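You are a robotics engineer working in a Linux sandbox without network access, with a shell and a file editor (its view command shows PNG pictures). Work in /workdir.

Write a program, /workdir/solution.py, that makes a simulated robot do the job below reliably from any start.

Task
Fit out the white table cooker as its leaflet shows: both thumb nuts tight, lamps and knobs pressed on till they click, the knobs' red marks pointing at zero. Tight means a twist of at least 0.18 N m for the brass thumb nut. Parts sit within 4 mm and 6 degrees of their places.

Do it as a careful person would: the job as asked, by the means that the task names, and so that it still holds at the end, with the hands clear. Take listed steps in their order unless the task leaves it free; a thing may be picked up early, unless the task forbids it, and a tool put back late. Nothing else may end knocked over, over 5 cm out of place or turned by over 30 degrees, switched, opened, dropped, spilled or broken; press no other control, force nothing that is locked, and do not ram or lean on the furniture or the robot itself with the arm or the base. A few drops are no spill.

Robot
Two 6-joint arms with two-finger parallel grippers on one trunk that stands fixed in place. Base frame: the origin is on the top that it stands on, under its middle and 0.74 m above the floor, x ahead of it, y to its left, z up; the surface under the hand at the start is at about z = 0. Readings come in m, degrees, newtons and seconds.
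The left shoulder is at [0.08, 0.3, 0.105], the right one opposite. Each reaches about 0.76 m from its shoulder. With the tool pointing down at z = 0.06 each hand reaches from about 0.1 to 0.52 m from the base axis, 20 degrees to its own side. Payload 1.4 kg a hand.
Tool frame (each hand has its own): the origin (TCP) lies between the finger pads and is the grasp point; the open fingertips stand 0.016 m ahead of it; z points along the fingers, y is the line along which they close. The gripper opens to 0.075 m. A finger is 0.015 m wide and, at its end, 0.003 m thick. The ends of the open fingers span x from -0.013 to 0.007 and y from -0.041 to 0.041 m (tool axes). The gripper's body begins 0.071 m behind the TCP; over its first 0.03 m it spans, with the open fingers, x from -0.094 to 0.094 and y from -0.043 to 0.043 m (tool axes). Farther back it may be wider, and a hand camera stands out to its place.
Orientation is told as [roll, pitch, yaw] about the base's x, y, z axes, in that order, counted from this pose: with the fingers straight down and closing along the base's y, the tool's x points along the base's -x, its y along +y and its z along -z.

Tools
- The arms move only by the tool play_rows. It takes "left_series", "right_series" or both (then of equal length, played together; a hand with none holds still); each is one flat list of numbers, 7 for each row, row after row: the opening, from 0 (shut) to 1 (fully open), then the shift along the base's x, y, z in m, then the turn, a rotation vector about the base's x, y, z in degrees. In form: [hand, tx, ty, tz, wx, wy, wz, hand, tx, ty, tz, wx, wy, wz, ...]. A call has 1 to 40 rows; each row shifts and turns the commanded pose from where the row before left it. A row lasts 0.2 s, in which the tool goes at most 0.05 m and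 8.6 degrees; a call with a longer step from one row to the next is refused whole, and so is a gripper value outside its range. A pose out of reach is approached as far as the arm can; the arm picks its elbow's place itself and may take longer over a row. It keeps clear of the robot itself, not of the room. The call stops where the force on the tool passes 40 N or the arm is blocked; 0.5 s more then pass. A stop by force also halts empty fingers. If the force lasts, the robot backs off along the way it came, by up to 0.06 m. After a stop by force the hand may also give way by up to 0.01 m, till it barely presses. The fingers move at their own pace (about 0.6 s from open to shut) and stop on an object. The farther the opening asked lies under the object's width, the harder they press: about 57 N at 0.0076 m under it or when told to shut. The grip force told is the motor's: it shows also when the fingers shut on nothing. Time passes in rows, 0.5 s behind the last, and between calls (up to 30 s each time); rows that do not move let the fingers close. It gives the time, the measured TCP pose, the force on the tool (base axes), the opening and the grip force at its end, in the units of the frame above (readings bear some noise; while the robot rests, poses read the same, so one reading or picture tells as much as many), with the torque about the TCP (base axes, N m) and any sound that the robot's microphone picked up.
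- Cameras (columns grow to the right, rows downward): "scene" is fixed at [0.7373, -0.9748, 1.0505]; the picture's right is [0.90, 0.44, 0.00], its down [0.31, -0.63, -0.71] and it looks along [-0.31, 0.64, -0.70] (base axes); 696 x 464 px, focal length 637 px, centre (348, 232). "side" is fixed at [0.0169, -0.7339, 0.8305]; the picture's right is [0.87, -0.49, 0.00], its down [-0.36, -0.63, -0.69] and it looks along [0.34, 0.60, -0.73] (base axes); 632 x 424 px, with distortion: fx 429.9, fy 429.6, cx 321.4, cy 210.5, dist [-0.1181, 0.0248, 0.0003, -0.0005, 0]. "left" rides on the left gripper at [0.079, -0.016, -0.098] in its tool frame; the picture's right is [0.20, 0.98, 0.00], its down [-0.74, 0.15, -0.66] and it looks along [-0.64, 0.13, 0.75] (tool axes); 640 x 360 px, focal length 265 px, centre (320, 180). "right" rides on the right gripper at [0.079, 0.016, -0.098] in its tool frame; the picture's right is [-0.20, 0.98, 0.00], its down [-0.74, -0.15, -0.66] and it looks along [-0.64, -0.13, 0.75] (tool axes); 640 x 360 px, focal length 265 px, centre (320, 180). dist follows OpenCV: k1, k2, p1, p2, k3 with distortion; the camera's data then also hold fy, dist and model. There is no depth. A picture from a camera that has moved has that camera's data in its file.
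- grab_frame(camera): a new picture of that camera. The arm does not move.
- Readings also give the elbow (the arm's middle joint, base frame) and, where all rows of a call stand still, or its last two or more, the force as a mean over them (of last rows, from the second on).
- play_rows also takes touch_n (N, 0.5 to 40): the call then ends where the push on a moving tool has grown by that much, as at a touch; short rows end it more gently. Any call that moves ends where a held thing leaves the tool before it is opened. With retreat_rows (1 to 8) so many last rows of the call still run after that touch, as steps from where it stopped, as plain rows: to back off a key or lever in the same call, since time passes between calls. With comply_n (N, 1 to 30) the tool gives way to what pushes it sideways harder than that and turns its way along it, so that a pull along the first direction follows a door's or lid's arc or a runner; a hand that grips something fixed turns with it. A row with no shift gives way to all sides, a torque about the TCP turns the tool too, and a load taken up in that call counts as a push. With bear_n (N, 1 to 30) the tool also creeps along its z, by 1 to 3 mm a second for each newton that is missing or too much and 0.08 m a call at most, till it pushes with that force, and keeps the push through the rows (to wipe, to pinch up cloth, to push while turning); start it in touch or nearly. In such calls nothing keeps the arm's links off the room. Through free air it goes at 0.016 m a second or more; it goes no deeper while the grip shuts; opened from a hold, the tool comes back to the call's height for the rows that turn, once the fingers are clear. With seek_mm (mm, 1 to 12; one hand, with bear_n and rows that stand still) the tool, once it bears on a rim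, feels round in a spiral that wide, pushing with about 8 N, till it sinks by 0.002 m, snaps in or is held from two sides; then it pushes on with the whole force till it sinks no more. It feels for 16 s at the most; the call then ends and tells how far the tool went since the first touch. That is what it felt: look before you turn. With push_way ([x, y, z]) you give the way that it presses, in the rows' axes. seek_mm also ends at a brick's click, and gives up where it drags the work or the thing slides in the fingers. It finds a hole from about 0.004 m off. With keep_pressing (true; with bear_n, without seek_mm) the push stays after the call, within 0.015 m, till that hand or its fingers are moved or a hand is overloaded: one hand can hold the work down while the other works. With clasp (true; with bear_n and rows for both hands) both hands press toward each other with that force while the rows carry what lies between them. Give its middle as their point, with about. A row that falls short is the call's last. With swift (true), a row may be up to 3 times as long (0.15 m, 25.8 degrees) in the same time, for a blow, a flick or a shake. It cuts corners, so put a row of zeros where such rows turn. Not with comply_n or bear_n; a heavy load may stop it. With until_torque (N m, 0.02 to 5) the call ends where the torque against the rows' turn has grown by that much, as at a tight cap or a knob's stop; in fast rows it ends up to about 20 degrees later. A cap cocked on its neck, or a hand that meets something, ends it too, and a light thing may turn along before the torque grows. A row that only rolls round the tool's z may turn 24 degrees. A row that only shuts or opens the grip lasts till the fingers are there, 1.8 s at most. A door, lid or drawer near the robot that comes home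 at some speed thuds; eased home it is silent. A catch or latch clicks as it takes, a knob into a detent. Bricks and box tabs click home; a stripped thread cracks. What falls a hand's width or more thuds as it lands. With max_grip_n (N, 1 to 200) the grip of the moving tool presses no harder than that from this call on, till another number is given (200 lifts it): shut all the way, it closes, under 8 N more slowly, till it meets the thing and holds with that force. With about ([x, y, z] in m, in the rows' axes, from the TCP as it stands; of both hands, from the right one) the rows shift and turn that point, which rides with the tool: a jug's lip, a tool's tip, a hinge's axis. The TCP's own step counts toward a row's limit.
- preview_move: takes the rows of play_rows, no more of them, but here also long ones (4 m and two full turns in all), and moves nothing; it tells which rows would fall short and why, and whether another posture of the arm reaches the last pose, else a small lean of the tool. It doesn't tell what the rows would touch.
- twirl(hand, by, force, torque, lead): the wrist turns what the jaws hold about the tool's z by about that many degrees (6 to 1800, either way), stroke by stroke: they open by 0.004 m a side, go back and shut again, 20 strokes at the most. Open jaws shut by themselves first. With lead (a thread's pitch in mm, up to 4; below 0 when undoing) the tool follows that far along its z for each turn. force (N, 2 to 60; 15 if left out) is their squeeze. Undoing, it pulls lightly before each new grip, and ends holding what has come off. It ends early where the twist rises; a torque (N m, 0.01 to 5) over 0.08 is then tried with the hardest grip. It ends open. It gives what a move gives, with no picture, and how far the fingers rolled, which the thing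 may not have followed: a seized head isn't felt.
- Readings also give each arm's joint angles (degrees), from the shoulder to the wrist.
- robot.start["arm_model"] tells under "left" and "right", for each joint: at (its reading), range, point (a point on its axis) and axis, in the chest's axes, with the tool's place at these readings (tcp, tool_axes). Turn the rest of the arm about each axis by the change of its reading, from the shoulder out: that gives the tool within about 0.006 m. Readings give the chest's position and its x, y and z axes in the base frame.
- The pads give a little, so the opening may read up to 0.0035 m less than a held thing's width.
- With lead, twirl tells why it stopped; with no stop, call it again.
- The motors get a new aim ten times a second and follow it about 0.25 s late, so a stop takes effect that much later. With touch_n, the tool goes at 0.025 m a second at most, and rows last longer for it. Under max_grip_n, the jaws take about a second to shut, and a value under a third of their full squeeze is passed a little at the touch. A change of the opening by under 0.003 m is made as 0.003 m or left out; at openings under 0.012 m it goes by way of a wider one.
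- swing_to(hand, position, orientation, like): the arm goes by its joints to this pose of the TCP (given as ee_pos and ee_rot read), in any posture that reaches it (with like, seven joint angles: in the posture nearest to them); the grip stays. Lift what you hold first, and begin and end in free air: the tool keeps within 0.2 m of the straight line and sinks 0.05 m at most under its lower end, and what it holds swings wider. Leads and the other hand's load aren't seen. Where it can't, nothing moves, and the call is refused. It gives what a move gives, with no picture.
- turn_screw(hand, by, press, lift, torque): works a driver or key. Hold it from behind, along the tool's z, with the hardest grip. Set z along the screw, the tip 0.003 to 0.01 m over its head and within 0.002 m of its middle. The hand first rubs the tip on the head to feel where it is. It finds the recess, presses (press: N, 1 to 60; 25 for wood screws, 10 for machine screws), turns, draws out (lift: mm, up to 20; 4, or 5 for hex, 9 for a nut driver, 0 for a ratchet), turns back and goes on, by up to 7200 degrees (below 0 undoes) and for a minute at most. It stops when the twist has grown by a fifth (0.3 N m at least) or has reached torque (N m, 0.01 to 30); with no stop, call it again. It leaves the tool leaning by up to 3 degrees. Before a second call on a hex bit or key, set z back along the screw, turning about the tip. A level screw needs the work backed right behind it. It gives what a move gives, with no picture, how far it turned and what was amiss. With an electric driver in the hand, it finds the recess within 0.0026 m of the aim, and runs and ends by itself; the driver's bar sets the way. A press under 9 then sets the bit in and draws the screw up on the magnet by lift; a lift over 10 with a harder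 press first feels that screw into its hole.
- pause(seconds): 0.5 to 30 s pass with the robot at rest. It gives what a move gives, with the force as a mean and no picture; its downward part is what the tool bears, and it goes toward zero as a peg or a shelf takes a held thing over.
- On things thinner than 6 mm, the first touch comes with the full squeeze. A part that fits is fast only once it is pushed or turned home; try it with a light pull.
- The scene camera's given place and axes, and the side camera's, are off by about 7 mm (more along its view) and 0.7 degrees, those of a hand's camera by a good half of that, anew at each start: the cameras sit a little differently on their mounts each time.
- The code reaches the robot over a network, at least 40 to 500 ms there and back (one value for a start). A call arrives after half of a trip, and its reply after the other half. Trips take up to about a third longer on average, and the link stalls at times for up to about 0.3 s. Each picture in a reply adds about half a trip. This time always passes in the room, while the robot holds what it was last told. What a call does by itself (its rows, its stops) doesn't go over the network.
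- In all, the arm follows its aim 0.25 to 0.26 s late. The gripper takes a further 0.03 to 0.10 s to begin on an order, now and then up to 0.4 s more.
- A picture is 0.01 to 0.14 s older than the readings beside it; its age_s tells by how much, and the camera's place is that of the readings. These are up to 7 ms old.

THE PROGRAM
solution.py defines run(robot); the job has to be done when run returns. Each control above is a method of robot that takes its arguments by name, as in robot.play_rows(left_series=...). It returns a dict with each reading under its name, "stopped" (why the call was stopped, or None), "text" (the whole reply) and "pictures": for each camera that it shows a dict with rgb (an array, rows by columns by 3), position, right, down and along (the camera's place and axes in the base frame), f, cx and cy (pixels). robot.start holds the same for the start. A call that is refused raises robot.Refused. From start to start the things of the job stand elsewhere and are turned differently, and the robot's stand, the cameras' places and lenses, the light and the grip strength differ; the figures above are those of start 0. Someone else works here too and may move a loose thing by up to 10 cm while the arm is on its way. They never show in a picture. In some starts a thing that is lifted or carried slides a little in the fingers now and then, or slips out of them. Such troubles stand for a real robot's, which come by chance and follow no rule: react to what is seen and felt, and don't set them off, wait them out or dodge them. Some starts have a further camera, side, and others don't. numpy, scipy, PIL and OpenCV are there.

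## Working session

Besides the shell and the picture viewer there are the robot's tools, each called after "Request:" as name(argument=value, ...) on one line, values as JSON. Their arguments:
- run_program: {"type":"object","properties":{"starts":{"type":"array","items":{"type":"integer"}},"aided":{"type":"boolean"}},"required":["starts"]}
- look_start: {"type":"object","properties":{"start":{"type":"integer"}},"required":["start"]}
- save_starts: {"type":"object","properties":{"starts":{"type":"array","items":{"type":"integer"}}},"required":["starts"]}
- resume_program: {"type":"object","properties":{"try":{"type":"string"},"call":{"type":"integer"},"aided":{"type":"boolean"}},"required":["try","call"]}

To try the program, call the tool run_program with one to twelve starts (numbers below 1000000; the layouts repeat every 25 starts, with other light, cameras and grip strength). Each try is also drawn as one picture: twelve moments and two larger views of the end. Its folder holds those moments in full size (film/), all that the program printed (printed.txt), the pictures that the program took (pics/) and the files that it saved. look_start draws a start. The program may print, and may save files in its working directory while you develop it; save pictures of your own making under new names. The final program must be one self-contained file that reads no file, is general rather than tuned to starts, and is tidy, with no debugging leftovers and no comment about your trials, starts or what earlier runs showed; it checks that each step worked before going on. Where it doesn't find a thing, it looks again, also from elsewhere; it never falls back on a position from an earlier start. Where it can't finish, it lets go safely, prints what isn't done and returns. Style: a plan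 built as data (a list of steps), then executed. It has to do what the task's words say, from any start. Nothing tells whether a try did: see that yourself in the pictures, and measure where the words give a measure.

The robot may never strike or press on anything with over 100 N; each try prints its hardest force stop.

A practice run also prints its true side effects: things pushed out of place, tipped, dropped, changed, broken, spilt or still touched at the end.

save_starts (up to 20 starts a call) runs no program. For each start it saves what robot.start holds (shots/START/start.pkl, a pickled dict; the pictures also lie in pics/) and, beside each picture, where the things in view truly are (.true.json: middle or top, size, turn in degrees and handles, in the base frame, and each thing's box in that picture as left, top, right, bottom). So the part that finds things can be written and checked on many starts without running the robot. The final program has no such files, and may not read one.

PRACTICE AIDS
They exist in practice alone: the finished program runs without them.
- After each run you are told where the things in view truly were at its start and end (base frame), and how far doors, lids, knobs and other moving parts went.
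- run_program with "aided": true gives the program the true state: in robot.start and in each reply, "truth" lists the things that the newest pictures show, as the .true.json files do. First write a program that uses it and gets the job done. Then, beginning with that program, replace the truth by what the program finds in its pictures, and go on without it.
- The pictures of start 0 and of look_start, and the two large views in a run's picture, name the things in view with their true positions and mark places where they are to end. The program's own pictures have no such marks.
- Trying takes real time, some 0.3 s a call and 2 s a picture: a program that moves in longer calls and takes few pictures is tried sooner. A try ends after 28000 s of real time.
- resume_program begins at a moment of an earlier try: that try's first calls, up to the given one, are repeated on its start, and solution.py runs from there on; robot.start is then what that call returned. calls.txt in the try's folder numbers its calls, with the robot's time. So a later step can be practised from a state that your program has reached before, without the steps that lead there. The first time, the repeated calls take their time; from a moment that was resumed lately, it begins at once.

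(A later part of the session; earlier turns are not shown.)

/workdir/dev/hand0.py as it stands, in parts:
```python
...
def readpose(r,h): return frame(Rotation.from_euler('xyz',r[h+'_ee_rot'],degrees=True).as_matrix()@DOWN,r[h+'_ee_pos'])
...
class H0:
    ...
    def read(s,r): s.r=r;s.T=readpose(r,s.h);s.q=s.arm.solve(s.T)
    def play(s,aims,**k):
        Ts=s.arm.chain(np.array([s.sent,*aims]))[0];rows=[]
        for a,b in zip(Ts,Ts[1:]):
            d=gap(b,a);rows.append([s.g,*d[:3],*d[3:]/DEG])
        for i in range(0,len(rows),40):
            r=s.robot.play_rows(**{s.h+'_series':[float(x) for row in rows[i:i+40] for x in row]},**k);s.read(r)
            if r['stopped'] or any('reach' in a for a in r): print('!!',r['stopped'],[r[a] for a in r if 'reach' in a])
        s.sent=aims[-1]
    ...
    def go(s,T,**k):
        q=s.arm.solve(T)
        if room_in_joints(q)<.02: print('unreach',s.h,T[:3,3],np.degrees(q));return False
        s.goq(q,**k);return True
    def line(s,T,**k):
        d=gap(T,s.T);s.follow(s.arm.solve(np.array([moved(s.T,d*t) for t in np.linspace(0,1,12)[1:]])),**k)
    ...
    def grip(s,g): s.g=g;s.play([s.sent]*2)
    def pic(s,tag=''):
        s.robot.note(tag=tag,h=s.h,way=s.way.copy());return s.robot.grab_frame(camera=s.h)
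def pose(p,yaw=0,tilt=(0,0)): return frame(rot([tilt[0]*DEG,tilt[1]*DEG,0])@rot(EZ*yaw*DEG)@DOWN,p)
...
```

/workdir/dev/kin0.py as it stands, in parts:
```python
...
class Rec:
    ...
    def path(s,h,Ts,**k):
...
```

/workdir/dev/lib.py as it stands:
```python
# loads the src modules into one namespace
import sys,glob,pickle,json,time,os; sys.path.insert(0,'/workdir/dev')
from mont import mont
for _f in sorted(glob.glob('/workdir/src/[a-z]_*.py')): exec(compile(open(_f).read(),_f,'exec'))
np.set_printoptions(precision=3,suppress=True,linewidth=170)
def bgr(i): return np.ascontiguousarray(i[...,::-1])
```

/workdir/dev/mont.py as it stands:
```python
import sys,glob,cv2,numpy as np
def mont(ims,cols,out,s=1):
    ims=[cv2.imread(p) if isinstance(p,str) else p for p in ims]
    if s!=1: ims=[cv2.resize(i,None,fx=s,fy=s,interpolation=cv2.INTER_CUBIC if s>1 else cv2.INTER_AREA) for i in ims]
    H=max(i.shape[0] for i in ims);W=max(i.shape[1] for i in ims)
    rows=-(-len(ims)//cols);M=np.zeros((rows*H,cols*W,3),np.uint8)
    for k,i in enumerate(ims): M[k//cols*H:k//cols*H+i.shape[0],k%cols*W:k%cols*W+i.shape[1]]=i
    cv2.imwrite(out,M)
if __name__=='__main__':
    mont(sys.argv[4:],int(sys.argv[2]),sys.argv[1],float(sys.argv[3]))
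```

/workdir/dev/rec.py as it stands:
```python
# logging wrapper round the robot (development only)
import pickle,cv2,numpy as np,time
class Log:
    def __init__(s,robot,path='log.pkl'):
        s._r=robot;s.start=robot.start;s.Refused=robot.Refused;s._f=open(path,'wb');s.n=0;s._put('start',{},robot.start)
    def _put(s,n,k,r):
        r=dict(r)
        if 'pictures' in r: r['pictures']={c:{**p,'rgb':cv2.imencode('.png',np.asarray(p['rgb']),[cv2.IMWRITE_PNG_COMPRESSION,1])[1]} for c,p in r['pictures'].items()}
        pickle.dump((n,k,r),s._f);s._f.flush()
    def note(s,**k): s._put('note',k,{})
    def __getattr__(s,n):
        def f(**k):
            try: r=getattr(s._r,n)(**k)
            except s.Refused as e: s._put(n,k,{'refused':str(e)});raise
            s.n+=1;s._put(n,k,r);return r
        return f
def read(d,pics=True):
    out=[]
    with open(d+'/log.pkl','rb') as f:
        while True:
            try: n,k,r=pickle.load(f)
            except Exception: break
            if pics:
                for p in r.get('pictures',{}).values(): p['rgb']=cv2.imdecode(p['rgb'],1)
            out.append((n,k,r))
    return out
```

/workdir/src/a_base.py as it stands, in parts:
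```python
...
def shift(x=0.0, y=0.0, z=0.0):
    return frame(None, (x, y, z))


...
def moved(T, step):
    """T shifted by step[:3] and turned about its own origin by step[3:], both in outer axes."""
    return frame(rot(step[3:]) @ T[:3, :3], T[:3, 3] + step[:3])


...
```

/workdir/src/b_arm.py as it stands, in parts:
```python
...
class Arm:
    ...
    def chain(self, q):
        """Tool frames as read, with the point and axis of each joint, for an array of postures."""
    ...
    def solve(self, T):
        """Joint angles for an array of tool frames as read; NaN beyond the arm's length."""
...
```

```bash
cd /workdir; export OMP_NUM_THREADS=1; cat > dev/jl.py <<'E'
from hand0 import *
def jl(d,h):
    log=read(d,False);st=log[0][2];A=Arm([.06,.3*(1 if h=='left' else -1),.105],np.eye(4));cmd=readpose(st,h);out=[];tag=None
    for n,k,r in log[1:]:
        if n=='note': tag=k
        if n!='play_rows' or h+'_series' not in k: continue
        cs=[]
        for row in np.reshape(k[h+'_series'],(-1,7)): cmd=moved(cmd,np.r_[row[1:4],row[4:]*DEG]);cs.append(A.solve(cmd)/DEG)
        q=A.solve(readpose(r,h))/DEG;ja=np.array(r[h+'_joint angles'])[[0,1,3,4,5,6]]-[0,0,90,90,90,0];ja*=[-1,1,1,1,1,1] if h=='left' else [1,1,1,1,-1,-1]
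        out.append(dict(c=cs[-1],cs=np.array(cs),q=q,ja=ja,tag=tag,r=r,k=k,T=readpose(r,h)));tag=None
    return A,out
if __name__=='__main__':
    np.set_printoptions(precision=2,formatter={'float':'{:5.2f}'.format})
    A,o=jl('runs/007_start27','right');i0=[i for i,a in enumerate(o) if a['tag'] and a['tag']['tag']=='settle']
    for i in list(range(i0[18]-1,i0[18]+11))+list(range(i0[24]-1,i0[24]+11)):
        print('dc',o[i]['c']-o[i-1]['c'],'dq',o[i]['q']-o[i-1]['q'],'lag',o[i]['c']-o[i]['q'],'%.2f'%(o[i]['r']['t']-o[i-1]['r']['t']))
    print(np.std([a['q']-a['ja'] for a in o],0),np.mean([a['q']-a['ja'] for a in o],0))
E
python3 dev/jl.py
```

```text
dc [-0.38  0.19 -0.05 -1.00  0.64  0.64] dq [-0.21 -0.07 -0.05 -0.91  0.32  0.11] lag [-0.06  0.98 -1.18  0.45  0.10  0.29] 1.00
dc [ 0.38  0.26  0.00  0.75 -0.64 -0.64] dq [ 0.17  0.06 -0.01  0.29 -0.11 -0.07] lag [ 0.15  1.18 -1.18  0.90 -0.44 -0.28] 1.00
dc [-0.38  0.11  2.17 -1.27 -0.12  0.64] dq [-0.18  0.14  2.09 -0.94 -0.14  0.18] lag [-0.06  1.15 -1.10  0.57 -0.41  0.18] 1.00
dc [ 0.38 -1.79 -0.88  0.36  0.00 -0.64] dq [ 0.31 -0.11 -0.60  0.55 -0.15 -0.11] lag [ 0.01 -0.52 -1.38  0.38 -0.26 -0.35] 1.00
dc [-0.38 -0.07  2.06 -1.38  0.76 -0.03] dq [-0.31 -0.86  2.22 -1.98  0.34 -0.09] lag [-0.06  0.26 -1.54  0.98  0.16 -0.28] 1.10
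dc [ 0.38  0.99 -1.35  0.78 -0.64  0.67] dq [ 0.11  0.26 -1.65  1.20 -0.06  0.29] lag [ 0.21  0.99 -1.24  0.56 -0.43  0.10] 1.00
dc [ 0.00  0.40  2.48 -1.78 -0.11 -0.64] dq [ 0.08  0.11  2.39 -1.90 -0.24 -0.28] lag [ 0.13  1.29 -1.15  0.68 -0.29 -0.26] 1.00
dc [-8.65 -21.06 24.18 -4.74  0.83 -7.36] dq [-8.24 -19.63 23.45 -4.28  0.37 -7.26] lag [-0.29 -0.14 -0.41  0.23  0.17 -0.36] 1.80
dc [ 0.00  1.49  4.30 -4.47 -0.80  0.80] dq [-0.11  0.35  3.98 -4.26 -0.41  0.11] lag [-0.18  1.00 -0.09  0.01 -0.23  0.34] 1.30
dc [ 0.48  0.34 -1.16  0.76  0.80 -0.80] dq [ 0.22  0.22 -0.06  0.30  0.20 -0.42] lag [ 0.08  1.12 -1.19  0.47  0.37 -0.04] 1.00
dc [-0.48  0.12 -0.53  0.09 -0.80  0.80] dq [-0.23  0.14 -0.38  0.05 -0.08  0.62] lag [-0.18  1.10 -1.34  0.51 -0.35  0.13] 1.00
dc [ 0.48 -0.00 -0.15  0.04  0.80 -0.80] dq [ 0.14  0.13 -0.41  0.07  0.23 -0.34] lag [ 0.16  0.98 -1.08  0.48  0.22 -0.32] 1.00
dc [ 0.48  1.32 -1.16  0.76 -0.00 -0.80] dq [ 0.14  0.06 -0.20  0.37 -0.01 -0.24] lag [ 0.18  0.89 -1.32  0.59 -0.39 -0.24] 1.10
dc [-0.48  0.23 -0.66  0.21 -0.00  0.80] dq [-0.19  0.04 -0.53  0.09 -0.07  0.59] lag [-0.11  1.08 -1.45  0.71 -0.32 -0.03] 1.00
dc [ 0.48  0.23  2.22 -1.41  0.80 -0.80] dq [ 0.32  0.17  1.36 -1.12  0.07 -0.62] lag [ 0.05  1.14 -0.58  0.42  0.41 -0.21] 1.00
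dc [-0.48  0.10 -0.76  0.36 -0.00  0.80] dq [-0.28  0.37 -0.15  0.32  0.02  0.18] lag [-0.15  0.87 -1.19  0.46  0.39  0.41] 1.00
dc [ 0.48 -1.76 -0.14 -1.23  0.00 -0.00] dq [ 0.06 -0.30 -0.24 -0.79  0.29  0.44] lag [ 0.26 -0.59 -1.10  0.02  0.10 -0.03] 1.10
dc [-0.00  1.37  2.08 -0.44 -0.80 -0.80] dq [ 0.07  0.07  1.44 -0.71 -0.09 -0.37] lag [ 0.19  0.72 -0.46  0.29 -0.61 -0.46] 1.00
dc [-0.48  0.11 -0.78  0.33 -0.21 -0.06] dq [-0.17  0.03 -0.03  0.15 -0.36 -0.23] lag [-0.11  0.79 -1.21  0.46 -0.46 -0.29] 1.00
dc [ 3.49  9.81 -21.89 12.02  1.01 47.16] dq [ 2.87  9.86 -22.23 12.31  0.44 46.63] lag [ 0.51  0.74 -0.86  0.17  0.11  0.25] 3.00
dc [ 0.00 -1.63  6.20 -5.50 -0.80 -0.80] dq [ 0.10 -0.43  5.56 -5.34 -0.24 -0.10] lag [ 0.41 -0.46 -0.23  0.01 -0.45 -0.45] 1.30
dc [ 0.17  1.19 -1.04  0.68 -0.05 -0.05] dq [ 0.27 -0.03  0.21 -0.12 -0.13 -0.27] lag [ 0.31  0.76 -1.48  0.82 -0.38 -0.24] 1.10
dc [-0.60  0.24 -0.93  0.51  0.77  0.77] dq [-0.36  0.03 -0.70  0.50  0.39  0.27] lag [ 0.07  0.96 -1.71  0.83  0.00  0.27] 1.00
dc [ 0.38  0.20 -0.24  0.00 -0.64 -0.64] dq [ 0.27  0.09 -0.38  0.09 -0.24 -0.07] lag [ 0.19  1.08 -1.57  0.74 -0.40 -0.30] 1.00
[ 0.04  0.05  0.07  0.05  0.04  0.05] [ 0.00  0.01 -0.01  0.01 -0.00 -0.00]
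```

```bash
cd /workdir; cp solution.py dev/exp7.py; cat > solution.py <<'E'
import sys; sys.path.insert(0,'/workdir/dev')
from hand0 import *
def run(robot):
    robot=Log(robot);rng=np.random.default_rng(3);H=H0(robot,'right')
    H.go(pose([.35,-.1,.08],40));c=H.sent.copy()
    robot.note(tag='rest')
    for i in range(4): H.play([c])
    for j in (0,1,2,3,4):
        robot.note(tag=f'ramp{j}');a=[1.,1.6,1.6,1.2,1.2][j]
        for x in np.r_[np.linspace(0,1,9)[1:],np.linspace(1,-1,17)[1:],np.linspace(-1,1,17)[1:]]: H.play([c+np.eye(6)[j]*x*a*DEG])
        robot.note(tag=f'step{j}')
        for n in(1,1,2,2,4,4,8,8):
            s=H.sent.copy();e=c-(s-c);H.play([s+(e-s)*(k+1)/n for k in range(n)]);H.play([e])
        H.play([c])
    # slow landing
    for pace in(.05,.1,.2,.4):
        robot.note(tag=f'land{pace}')
        for i in range(3):
            H.line(pose([.35,-.1,.11],40));H.line(pose([.35,-.1,.08],40),pace=pace);H.play([H.sent])
    # pressing on the table beside the board
    H.go(pose([.3,-.3,.12],0));H.grip(0);H.go(pose([.42,-.17,.12],20));H.go(pose([.40,-.10,.05],30));H.line(pose([.40,-.10,.035],30),pace=.2)
    robot.note(tag='press');T=H.arm.chain(H.sent)[0]
    for k in range(1,26):
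        H.play([H.arm.solve(shift(z=-.002*k)@T)])
        if H.r['stopped'] or H.r['right_contact_force'][2]>25: break
    H.pic('pressed')
    for k in range(k-1,0,-2): H.play([H.arm.solve(shift(z=-.002*k)@T)])
    H.line(pose([.40,-.10,.05],30))
    def down(n,**k):
        r=robot.play_rows(right_series=[0,0,0,-.005,0,0,0]*n,**k);print(k,r['text'][:900]);return r
    down(10,touch_n=3);robot.play_rows(right_series=[0]*14)
    r=robot.play_rows(right_series=[0]*7*10,bear_n=15);print(r['text'][:900])
    r=robot.play_rows(right_series=[0]*14);print(r['text'][:400])
    r=robot.play_rows(right_series=[0,0,0,.02,0,0,0]*2);print(r['text'][:400])
    r=robot.swing_to(hand='right',position=[.35,-.1,.1],orientation=[0,0,30]);print(r['text'][:900])
    print(robot.preview_move(right_series=[0,0,0,.001,0,0,0]))
E
```

```text
(no output)
```

Request:
run_program(starts=[52])

```text
start 52: the program ran to its end; ended at 379 s after 377 calls; force stops 0; side effects: none; picture: runs/008_start52/film.png
truly, at the start (base frame, m): table cooker pan middle [0.326, -0.01, 0.027], turned 90.0 degrees; support spring middle [0.46, -0.434, 0.018], turned 17.0 degrees; support spring middle [0.486, -0.239, 0.01], turned 45.0 degrees; support spring middle [0.404, -0.236, 0.01], turned 44.0 degrees; cooker element middle [0.229, -0.345, 0.023], turned 180.0 degrees; energy regulator middle [0.469, 0.433, 0.032], turned -150.0 degrees; support spring middle [0.467, -0.336, 0.018], turned -89.0 degrees; support spring middle [0.348, -0.377, 0.018], turned 158.0 degrees; support spring middle [0.485, -0.392, 0.01], turned -46.0 degrees; cooker element middle [0.229, 0.33, 0.023], turned 180.0 degrees; energy regulator middle [0.449, 0.328, 0.032], turned 90.0 degrees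; porcelain terminal block middle [0.486, 0.24, 0.016], turned 166.0 degrees; suppressor capacitor middle [0.407, 0.248, 0.019], turned 90.0 degrees; control panel middle [0.131, -0.01, 0.026], turned 90.0 degrees; brass thumb nut middle [0.359, 0.244, 0.015], turned -90.0 degrees; control knob middle [0.392, 0.348, 0.017], turned 130.0 degrees
truly, at the end (base frame, m): table cooker pan middle [0.326, -0.01, 0.027], turned 90.0 degrees; support spring middle [0.46, -0.434, 0.018], turned 17.0 degrees; support spring middle [0.486, -0.239, 0.01], turned 45.0 degrees; support spring middle [0.404, -0.236, 0.01], turned 44.0 degrees; cooker element middle [0.229, -0.345, 0.023], turned 180.0 degrees; energy regulator middle [0.469, 0.433, 0.032], turned -150.0 degrees; support spring middle [0.467, -0.336, 0.018], turned -89.0 degrees; support spring middle [0.348, -0.377, 0.018], turned 158.0 degrees; support spring middle [0.485, -0.392, 0.01], turned -46.0 degrees; cooker element middle [0.229, 0.33, 0.023], turned 180.0 degrees; energy regulator middle [0.449, 0.328, 0.032], turned 90.0 degrees; porcelain terminal block middle [0.486, 0.24, 0.016], turned 166.0 degrees; suppressor capacitor middle [0.407, 0.248, 0.019], turned 90.0 degrees; control panel middle [0.131, -0.01, 0.026], turned 90.0 degrees; brass thumb nut middle [0.359, 0.244, 0.015], turned -90.0 degrees; control knob middle [0.392, 0.348, 0.017], turned 130.0 degrees
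 changed by as much as was asked; the commanded pose now lies on the row's line, as far along as the tool
t: 375.9
left_ee_pos: [0.3964, 0.2951, 0.1232]
left_ee_rot: [-0.4, 0.4, 0.0]
left_contact_force: [0.8, -0.2, -0.9]
left_mean force: [0.14, -0.05, 0.12]
left_moment: [0.0, -0.01, 0.02]
left_grip_width: 0.0751
left_grip_force: 0.0
left_joint angles: [0.5, 24.8, 0.0, 74.8, 80.8, 89.6, 0.5]
left_elbow: [0.191, 0.2989, 0.3451]
right_ee_pos: [0.4023, -0.0972, 0.0241]
right_ee_rot: [-0.3, -2.1, 30.0]
right_contact_force: [0.1, 0.9, 13.2]
right_mean force: [0.8, 0.26, 9.6]
right_moment: [0.04, -0.05, 0.02]
right_grip_width: 0.0
right_grip_force: 41.0
right_joint angles: [30.7, 38.7, 0.0, 75.4, 63.8, 90.3, 0.7]
right_elbow: [0.2189, -0.206, 0.311]
right joints allow a turn about the tool's z of: [120.0, -120.0]
chest position: [0.0, -0.0001, 0.1049]
chest axes: [[1.0, 0.0, 0.0002], [0.0, 1.0, 0.0], [-0.0002, 0.0, 1.0]]
t: 377.0
left_ee_pos: [0.3964, 0.2951, 0.1232]
left_ee_rot: [-0.4, 0.4, 0.0]
left_contact_force: [-0.7, 0.2, -0.3]
left_mean force: [0.22, 0.04, 0.19]
left_moment: [-0.04, 0.01, -0.02]
left_grip_width: 0.0751
left_grip_force: 0.0
left_joint angles: [0.5, 24.8, 0.0, 74.8, 80.8, 89.6, 0.5]
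left_elbow: [0.191, 0.2989, 0.3451]
right_ee_pos: [0.4023, -0.0972, 0.0241]
right_ee_rot: [-0.3, -2.1, 30.0]
ri
t: 378.0
left_ee_pos: [0.3964, 0.2951, 0.1232]
left_ee_rot: [-0.4, 0.4, 0.0]
left_contact_force: [0.1, 0.2, -0.2]
left_moment: [0.01, -0.01, 0.01]
left_grip_width: 0.0751
left_grip_force: 0.1
left_joint angles: [0.5, 24.8, 0.0, 74.8, 80.8, 89.6, 0.5]
left_elbow: [0.191, 0.2989, 0.3451]
right_ee_pos: [0.4005, -0.0987, 0.0396]
right_ee_rot: [-0.3, -1.2, 30.0]
right_contact_force: [-1.7, -1.3, 0.1]
r
t: 379.0
left_ee_pos: [0.3964, 0.295, 0.1232]
left_ee_rot: [-0.4, 0.4, 0.0]
left_contact_force: [1.1, 0.4, 0.3]
left_moment: [-0.02, 0.02, -0.01]
left_grip_width: 0.0751
left_grip_force: 0.0
left_joint angles: [0.6, 24.8, 0.0, 74.8, 80.8, 89.6, 0.5]
left_elbow: [0.191, 0.2989, 0.3451]
right_ee_pos: [0.354, -0.0999, 0.0991]
right_ee_rot: [-0.1, -0.7, 30.1]
right_contact_force: [0.7, 1.7, 0.4]
right_moment: [0.0, 0.0, 0.01]
right_grip_width: 0.0
right_grip_force: 41.4
right_joint angles: [33.8, 28.1, 0.0, 75.2, 76.0, 90.2, 3.7]
right_elbow: [0.1801, -0.2201, 0.3381]
chest position: [0.0, -0.0001, 0.1049]
chest axes: [[1.0, 0.0, 0.0], [0.0, 1.0, 0.0], [0.0, 0.0, 1.0]]
{'stopped': None, 'text': 'every row is in reach', 'every row is in reach': '', 'pictures': {}}
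```

```bash
cd /workdir; export OMP_NUM_THREADS=1; grep -v '^left_\|^chest\|^right_\(grip\|elbow\|joint\)' runs/008_start52/printed.txt | head -22 | cut -c1-400; cat > /tmp/a.py <<'E'
import sys; sys.path.insert(0,'/workdir/dev')
from jl import *
np.set_printoptions(formatter={'float':'{:5.2f}'.format},linewidth=260)
A,o=jl('runs/008_start52','right');seg={};t=None
for a in o:
    if a['tag']: t=a['tag']['tag']
    seg.setdefault(t,[]).append(a)
c=seg['rest'][0]['c']
for a in seg['rest']: print(a['q']-c)
for j in range(5):
    print('J',j+1);S=seg[f'ramp{j}'];print(' c',np.array([a['c'][j]-c[j] for a in S]));print(' q',np.array([a['ja'][j]-c[j] for a in S]))
    S=seg[f'step{j}'];print(' c',np.array([a['c'][j]-c[j] for a in S]));print(' q',np.array([a['ja'][j]-c[j] for a in S]))
for p in(.05,.1,.2,.4):
    print(p)
    for a in seg[f'land{p}'][:9]: 
        if abs(a['T'][2,3]-.08)<.012 and len(a['cs'])==1: print(a['c']-a['q'],(a['T'][:3,3]-[.35,-.1,.08])/MM)
for a in seg['press'][:40]: print(a['c']-a['q'],a['T'][:3,3]/MM,a['r']['right_contact_force'],a['r']['right_moment'])
E
python3 /tmp/a.py
```

```text
{'touch_n': 3} t: 372.2
right_ee_pos: [0.4025, -0.098, 0.0259]
right_ee_rot: [-0.2, -1.3, 30.0]
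right_contact_force: [0.3, 0.7, 1.9]
right_moment: [-0.02, 0.0, -0.02]
right joints allow a turn about the tool's z of: [120.0, -120.0]
stopped in row 9 (right hand): the force on the tool changed by as much as was asked; the commanded pose now lies on the row's line, as far along as the tool
t: 375.9
right_ee_pos: [0.4023, -0.0972, 0.0241]
right_ee_rot: [-0.3, -2.1, 30.0]
right_contact_force: [0.1, 0.9, 13.2]
right_mean force: [0.8, 0.26, 9.6]
right_moment: [0.04, -0.05, 0.02]
right joints allow a turn about the tool's z of: [120.0, -120.0]
t: 377.0
right_ee_pos: [0.4023, -0.0972, 0.0241]
right_ee_rot: [-0.3, -2.1, 30.0]
ri
t: 378.0
right_ee_pos: [0.4005, -0.0987, 0.0396]
right_ee_rot: [-0.3, -1.2, 30.0]
right_contact_force: [-1.7, -1.3, 0.1]
[-0.30 -0.69 -0.39  0.19  0.41 -0.24]
[-0.29 -0.70 -0.34  0.16  0.41 -0.25]
[-0.29 -0.70 -0.32  0.14  0.41 -0.25]
[-0.28 -0.72 -0.29  0.13  0.41 -0.26]
J 1
 c [ 0.12  0.25  0.38  0.50  0.62  0.75  0.88  1.00  0.88  0.75  0.62  0.50  0.38  0.25  0.12  0.00 -0.12 -0.25 -0.37 -0.50 -0.62 -0.75 -0.88 -1.00 -0.88 -0.75 -0.62 -0.50 -0.37 -0.25 -0.12  0.00  0.12  0.25  0.38  0.50  0.62  0.75  0.88  1.00]
 q [-0.23 -0.03 -0.03  0.07  0.37  0.37  0.47  0.47  0.47  0.47  0.47  0.37  0.27  0.27  0.17  0.17  0.17  0.07 -0.13 -0.23 -0.33 -0.43 -0.43 -0.63 -0.63 -0.63 -0.63 -0.33 -0.43 -0.23 -0.33 -0.23 -0.13 -0.03  0.07  0.17  0.27  0.27  0.47  0.57]
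 c [-1.00 -1.00  1.00  1.00 -1.00 -1.00  1.00  1.00 -1.00 -1.00  1.00  1.00 -1.00 -1.00  1.00  1.00  0.00]
 q [-0.73 -0.83  0.57  0.57 -0.83 -0.83  0.47  0.47 -0.83 -0.83  0.57  0.57 -0.93 -0.93  0.47  0.47  0.07]
J 2
 c [ 0.20  0.40  0.60  0.80  1.00  1.20  1.40  1.60  1.40  1.20  1.00  0.80  0.60  0.40  0.20 -0.00 -0.20 -0.40 -0.60 -0.80 -1.00 -1.20 -1.40 -1.60 -1.40 -1.20 -1.00 -0.80 -0.60 -0.40 -0.20 -0.00  0.20  0.40  0.60  0.80  1.00  1.20  1.40  1.60]
 q [-0.09 -0.09 -0.09  0.41  0.41  0.41  0.91  0.91  0.91  0.91  0.91  0.91  0.91  0.91  0.91  0.81  0.71  0.81  0.51  0.31  0.01  0.01 -0.09 -0.69 -0.69 -0.69 -0.69 -0.69 -0.69 -0.69 -0.59 -0.19 -0.19 -0.19  0.31  0.31  0.31  0.71  0.81  1.11]
 c [-1.60 -1.60  1.60  1.60 -1.60 -1.60  1.60  1.60 -1.60 -1.60  1.60  1.60 -1.60 -1.60  1.60  1.60 -0.00]
 q [-0.59 -0.59  0.61  0.61 -0.29 -0.59  0.91  0.91 -0.49 -0.49  1.01  1.01 -0.79 -0.79  0.91  0.91  0.81]
J 3
 c [ 0.20  0.40  0.60  0.80  1.00  1.20  1.40  1.60  1.40  1.20  1.00  0.80  0.60  0.40  0.20 -0.00 -0.20 -0.40 -0.60 -0.80 -1.00 -1.20 -1.40 -1.60 -1.40 -1.20 -1.00 -0.80 -0.60 -0.40 -0.20  0.00  0.20  0.40  0.60  0.80  1.00  1.20  1.40  1.60]
 q [ 0.09  0.09  0.39  0.39  0.69  0.79  1.29  1.39  1.39  1.39  1.39  1.29  1.19  0.89  0.79  0.39  0.39  0.09  0.09 -0.41 -0.41 -0.51 -0.61 -1.21 -1.21 -1.21 -1.11 -1.11 -1.01 -0.61 -0.51 -0.31 -0.21 -0.01  0.49  0.49  0.59  0.89  1.29  1.39]
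 c [-1.60 -1.60  1.60  1.60 -1.60 -1.60  1.60  1.60 -1.60 -1.60  1.60  1.60 -1.60 -1.60  1.60  1.60  0.00]
 q [-0.81 -0.81  0.99  0.99 -1.11 -1.11  1.29  1.29 -0.91 -1.01  1.19  1.29 -1.41 -1.41  1.39  1.39  0.69]
J 4
 c [ 0.15  0.30  0.45  0.60  0.75  0.90  1.05  1.20  1.05  0.90  0.75  0.60  0.45  0.30  0.15  0.00 -0.15 -0.30 -0.45 -0.60 -0.75 -0.90 -1.05 -1.20 -1.05 -0.90 -0.75 -0.60 -0.45 -0.30 -0.15  0.00  0.15  0.30  0.45  0.60  0.75  0.90  1.05  1.20]
 q [-0.08  0.02  0.02  0.02  0.42  0.42  0.42  0.72  0.72  0.72  0.72  0.72  0.72  0.52  0.42  0.42 -0.08  0.02 -0.08 -0.08 -0.88 -0.78 -0.88 -0.88 -0.88 -0.88 -0.88 -0.88 -0.88 -0.58 -0.48 -0.58  0.02  0.02  0.02  0.12  0.12  0.12  0.62  0.62]
 c [-1.20 -1.20  1.20  1.20 -1.20 -1.20  1.20  1.20 -1.20 -1.20  1.20  1.20 -1.20 -1.20  1.20  1.20  0.00]
 q [-0.88 -0.88  0.82  0.82 -0.78 -0.88  0.52  0.62 -1.08 -1.08  0.42  0.42 -0.78 -0.78  0.72  0.72  0.02]
J 5
 c [ 0.15  0.30  0.45  0.60  0.75  0.90  1.05  1.20  1.05  0.90  0.75  0.60  0.45  0.30  0.15  0.00 -0.15 -0.30 -0.45 -0.60 -0.75 -0.90 -1.05 -1.20 -1.05 -0.90 -0.75 -0.60 -0.45 -0.30 -0.15  0.00  0.15  0.30  0.45  0.60  0.75  0.90  1.05  1.20]
 q [-0.00 -0.00 -0.00  0.20  0.20  0.20  0.70  0.70  0.70  0.70  0.60  0.60  0.60  0.60  0.30  0.30  0.30 -0.00 -0.00 -0.20 -0.40 -0.40 -0.60 -0.80 -0.80 -0.80 -0.80 -0.80 -0.50 -0.50 -0.50 -0.40 -0.40 -0.40  0.10  0.10  0.10  0.10  0.70  0.70]
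 c [-1.20 -1.20  1.20  1.20 -1.20 -1.20  1.20  1.20 -1.20 -1.20  1.20  1.20 -1.20 -1.20  1.20  1.20  0.00]
 q [-0.80 -0.90  0.80  0.80 -0.80 -0.90  0.50  0.50 -0.80 -0.80  0.70  0.60 -0.70 -0.70  0.70  0.70  0.30]
0.05
[-0.21 -0.78  0.51 -0.36 -0.29  0.47] [ 0.30 -0.30 -0.70]
[ 0.04  0.46  0.21 -0.08 -0.18  0.30] [-0.40  0.40 -2.40]
[-0.19  0.56  0.27 -0.03 -0.20  0.25] [ 0.90 -0.60 -1.70]
0.1
[-0.23  0.52  0.37 -0.19 -0.19  0.39] [ 0.50 -0.50 -1.40]
[-0.18  0.59  0.09  0.00  0.41  0.34] [ 0.00 -0.50 -2.20]
[-0.24  0.67  0.27 -0.26  0.31  0.40] [-0.60 -0.10 -0.90]
0.2
[-0.21  0.73  0.55 -0.50  0.40  0.37] [-0.10 -0.30  0.70]
[-0.22  0.51  0.35 -0.10  0.30 -0.22] [ 0.20  0.50 -1.60]
[-0.02  0.48  0.92 -0.71  0.41  0.06] [-0.80  1.80  0.70]
0.4
[-0.07  0.55  0.37 -0.33 -0.19  0.11] [-1.30  1.10 -1.10]
[-0.20  0.50  0.49 -0.31 -0.39 -0.24] [ 0.20  0.00 -1.00]
[-0.21  0.53  0.72 -0.58  0.31 -0.13] [-0.10  0.30  0.20]
[-0.11  0.97  0.22 -0.21  0.20  0.37] [400.00 -100.40 33.90] [-0.6, -0.4, 1.5] [-0.03, -0.02, -0.03]
[-0.13  0.92  0.34 -0.18  0.20  0.39] [400.50 -99.90 32.00] [0.5, 0.6, 0.4] [-0.01, 0.02, -0.04]
[-0.14  0.67  0.66 -0.45  0.20  0.40] [400.60 -99.80 29.70] [-0.9, 0.8, 0.9] [-0.02, -0.03, 0.0]
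[-0.13  0.73  0.14 -0.08  0.20  0.29] [399.90 -100.40 25.90] [0.0, -0.6, -0.4] [0.0, 0.03, -0.04]
[-0.14  0.77  0.39 -0.38  0.20  0.40] [399.90 -100.20 25.30] [-0.5, 0.0, 2.2] [0.02, -0.02, -0.01]
[-0.19  0.81  0.76 -0.79  0.20  0.35] [399.90 -99.80 25.20] [0.0, 0.2, 3.3] [0.04, -0.01, 0.01]
[-0.16  0.85  1.14 -1.22  0.20  0.32] [400.20 -99.90 25.20] [2.0, 1.0, 5.1] [-0.01, 0.04, -0.01]
[-0.17  1.04  1.26 -1.42  0.20  0.33] [400.20 -99.80 25.00] [2.2, 1.8, 6.1] [0.04, 0.0, -0.01]
[-0.17  1.12  1.57 -1.81  0.20  0.33] [400.30 -99.80 24.90] [1.4, 1.0, 7.3] [-0.03, -0.01, 0.01]
[-0.12  1.26  1.76 -2.13  0.20  0.38] [400.30 -100.10 24.70] [2.3, 1.5, 8.1] [-0.01, -0.02, -0.03]
[-0.16  1.46  1.85 -2.33  0.20  0.32] [400.20 -99.90 24.50] [2.2, 1.2, 9.4] [0.0, -0.04, -0.01]
[-0.18  1.68  1.91 -2.51  0.20  0.34] [400.10 -99.80 24.30] [1.3, 1.1, 10.8] [0.0, -0.03, -0.02]
[-0.13  1.92  1.99 -2.73  0.20  0.39] [400.20 -100.10 24.30] [2.0, 0.6, 10.8] [-0.02, -0.04, -0.01]
[-0.12  2.12  2.12 -2.95  0.20  0.38] [400.30 -100.10 24.20] [0.9, 1.6, 10.5] [0.01, -0.01, -0.01]
[-0.11  2.19  2.42 -3.32  0.20  0.37] [400.50 -100.10 24.00] [1.6, 1.1, 10.9] [0.02, -0.01, -0.02]
[-0.12  2.65  2.14 -3.20  0.21  0.38] [400.40 -100.10 23.90] [1.7, 1.2, 12.0] [0.04, -0.08, -0.02]
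[-0.13  2.76  2.38 -3.55  0.21  0.39] [400.40 -100.00 23.70] [0.5, 1.4, 13.9] [0.02, -0.05, -0.02]
[-0.12  2.89  2.57 -3.88  0.21  0.38] [400.40 -100.10 23.50] [1.7, 2.0, 14.6] [0.06, -0.06, -0.02]
[-0.14  3.24  2.48 -3.94  0.21  0.40] [400.30 -100.00 23.50] [1.1, 0.1, 14.0] [0.0, -0.08, 0.0]
[-0.14  3.38  2.63 -4.24  0.21  0.40] [400.20 -100.00 23.20] [0.5, 0.3, 14.5] [0.02, -0.04, -0.01]
[-0.15  3.96  2.18 -3.96  0.21  0.41] [400.10 -100.00 23.10] [1.1, 1.3, 15.6] [0.0, -0.08, -0.03]
[-0.16  4.08  2.40 -4.30  0.21  0.42] [400.10 -99.90 22.90] [1.5, 1.6, 16.5] [0.06, -0.06, -0.02]
[-0.17  4.21  2.63 -4.65  0.21  0.43] [400.10 -99.80 22.80] [1.3, 0.9, 17.8] [0.05, -0.05, 0.01]
[-0.17  4.39  2.75 -4.86  0.21  0.43] [400.30 -99.70 22.60] [0.0, 0.2, 19.4] [0.06, -0.02, 0.0]
[-0.17  4.54  2.95 -5.21  0.21  0.43] [400.30 -99.70 22.50] [0.4, 0.2, 19.3] [0.02, -0.05, -0.03]
```

```bash
cd /workdir; export OMP_NUM_THREADS=1
cat > dev/v7.py <<'E'
from hand0 import *
def views(d):
    log=read(d);st=log[0][2];out=[];last=st;tag={}
    for n,k,r in log[1:]:
        if n=='note': tag={**tag,**k}
        if 't' in r: last=r
        if n=='grab_frame' and k['camera'] in HANDS:
            h=k['camera'];out.append(dict(tag,pic=r['pictures'][h],r=last,im=r['pictures'][h]['rgb']))
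    return st,out
if __name__=='__main__':
    st,V=views(sys.argv[1]);W=[v for v in V if v['h']==sys.argv[2] and v['tag']==sys.argv[3]];print(len(W))
    idx=[int(a) for a in sys.argv[6:]] or range(len(W))
    mont([bgr(W[i]['im']) for i in idx],int(sys.argv[4]),'v/a.png',float(sys.argv[5]))
E
python3 dev/v7.py runs/007_start27 right finger 2 1.4 0 2 5 6 7 9; cp v/a.png v/b.png;  python3 dev/v7.py runs/007_start27 right other 2 1.4; cp v/a.png v/c.png; python3 dev/v7.py runs/007_start27 right panel 3 1
```

```text
10
3
9
```

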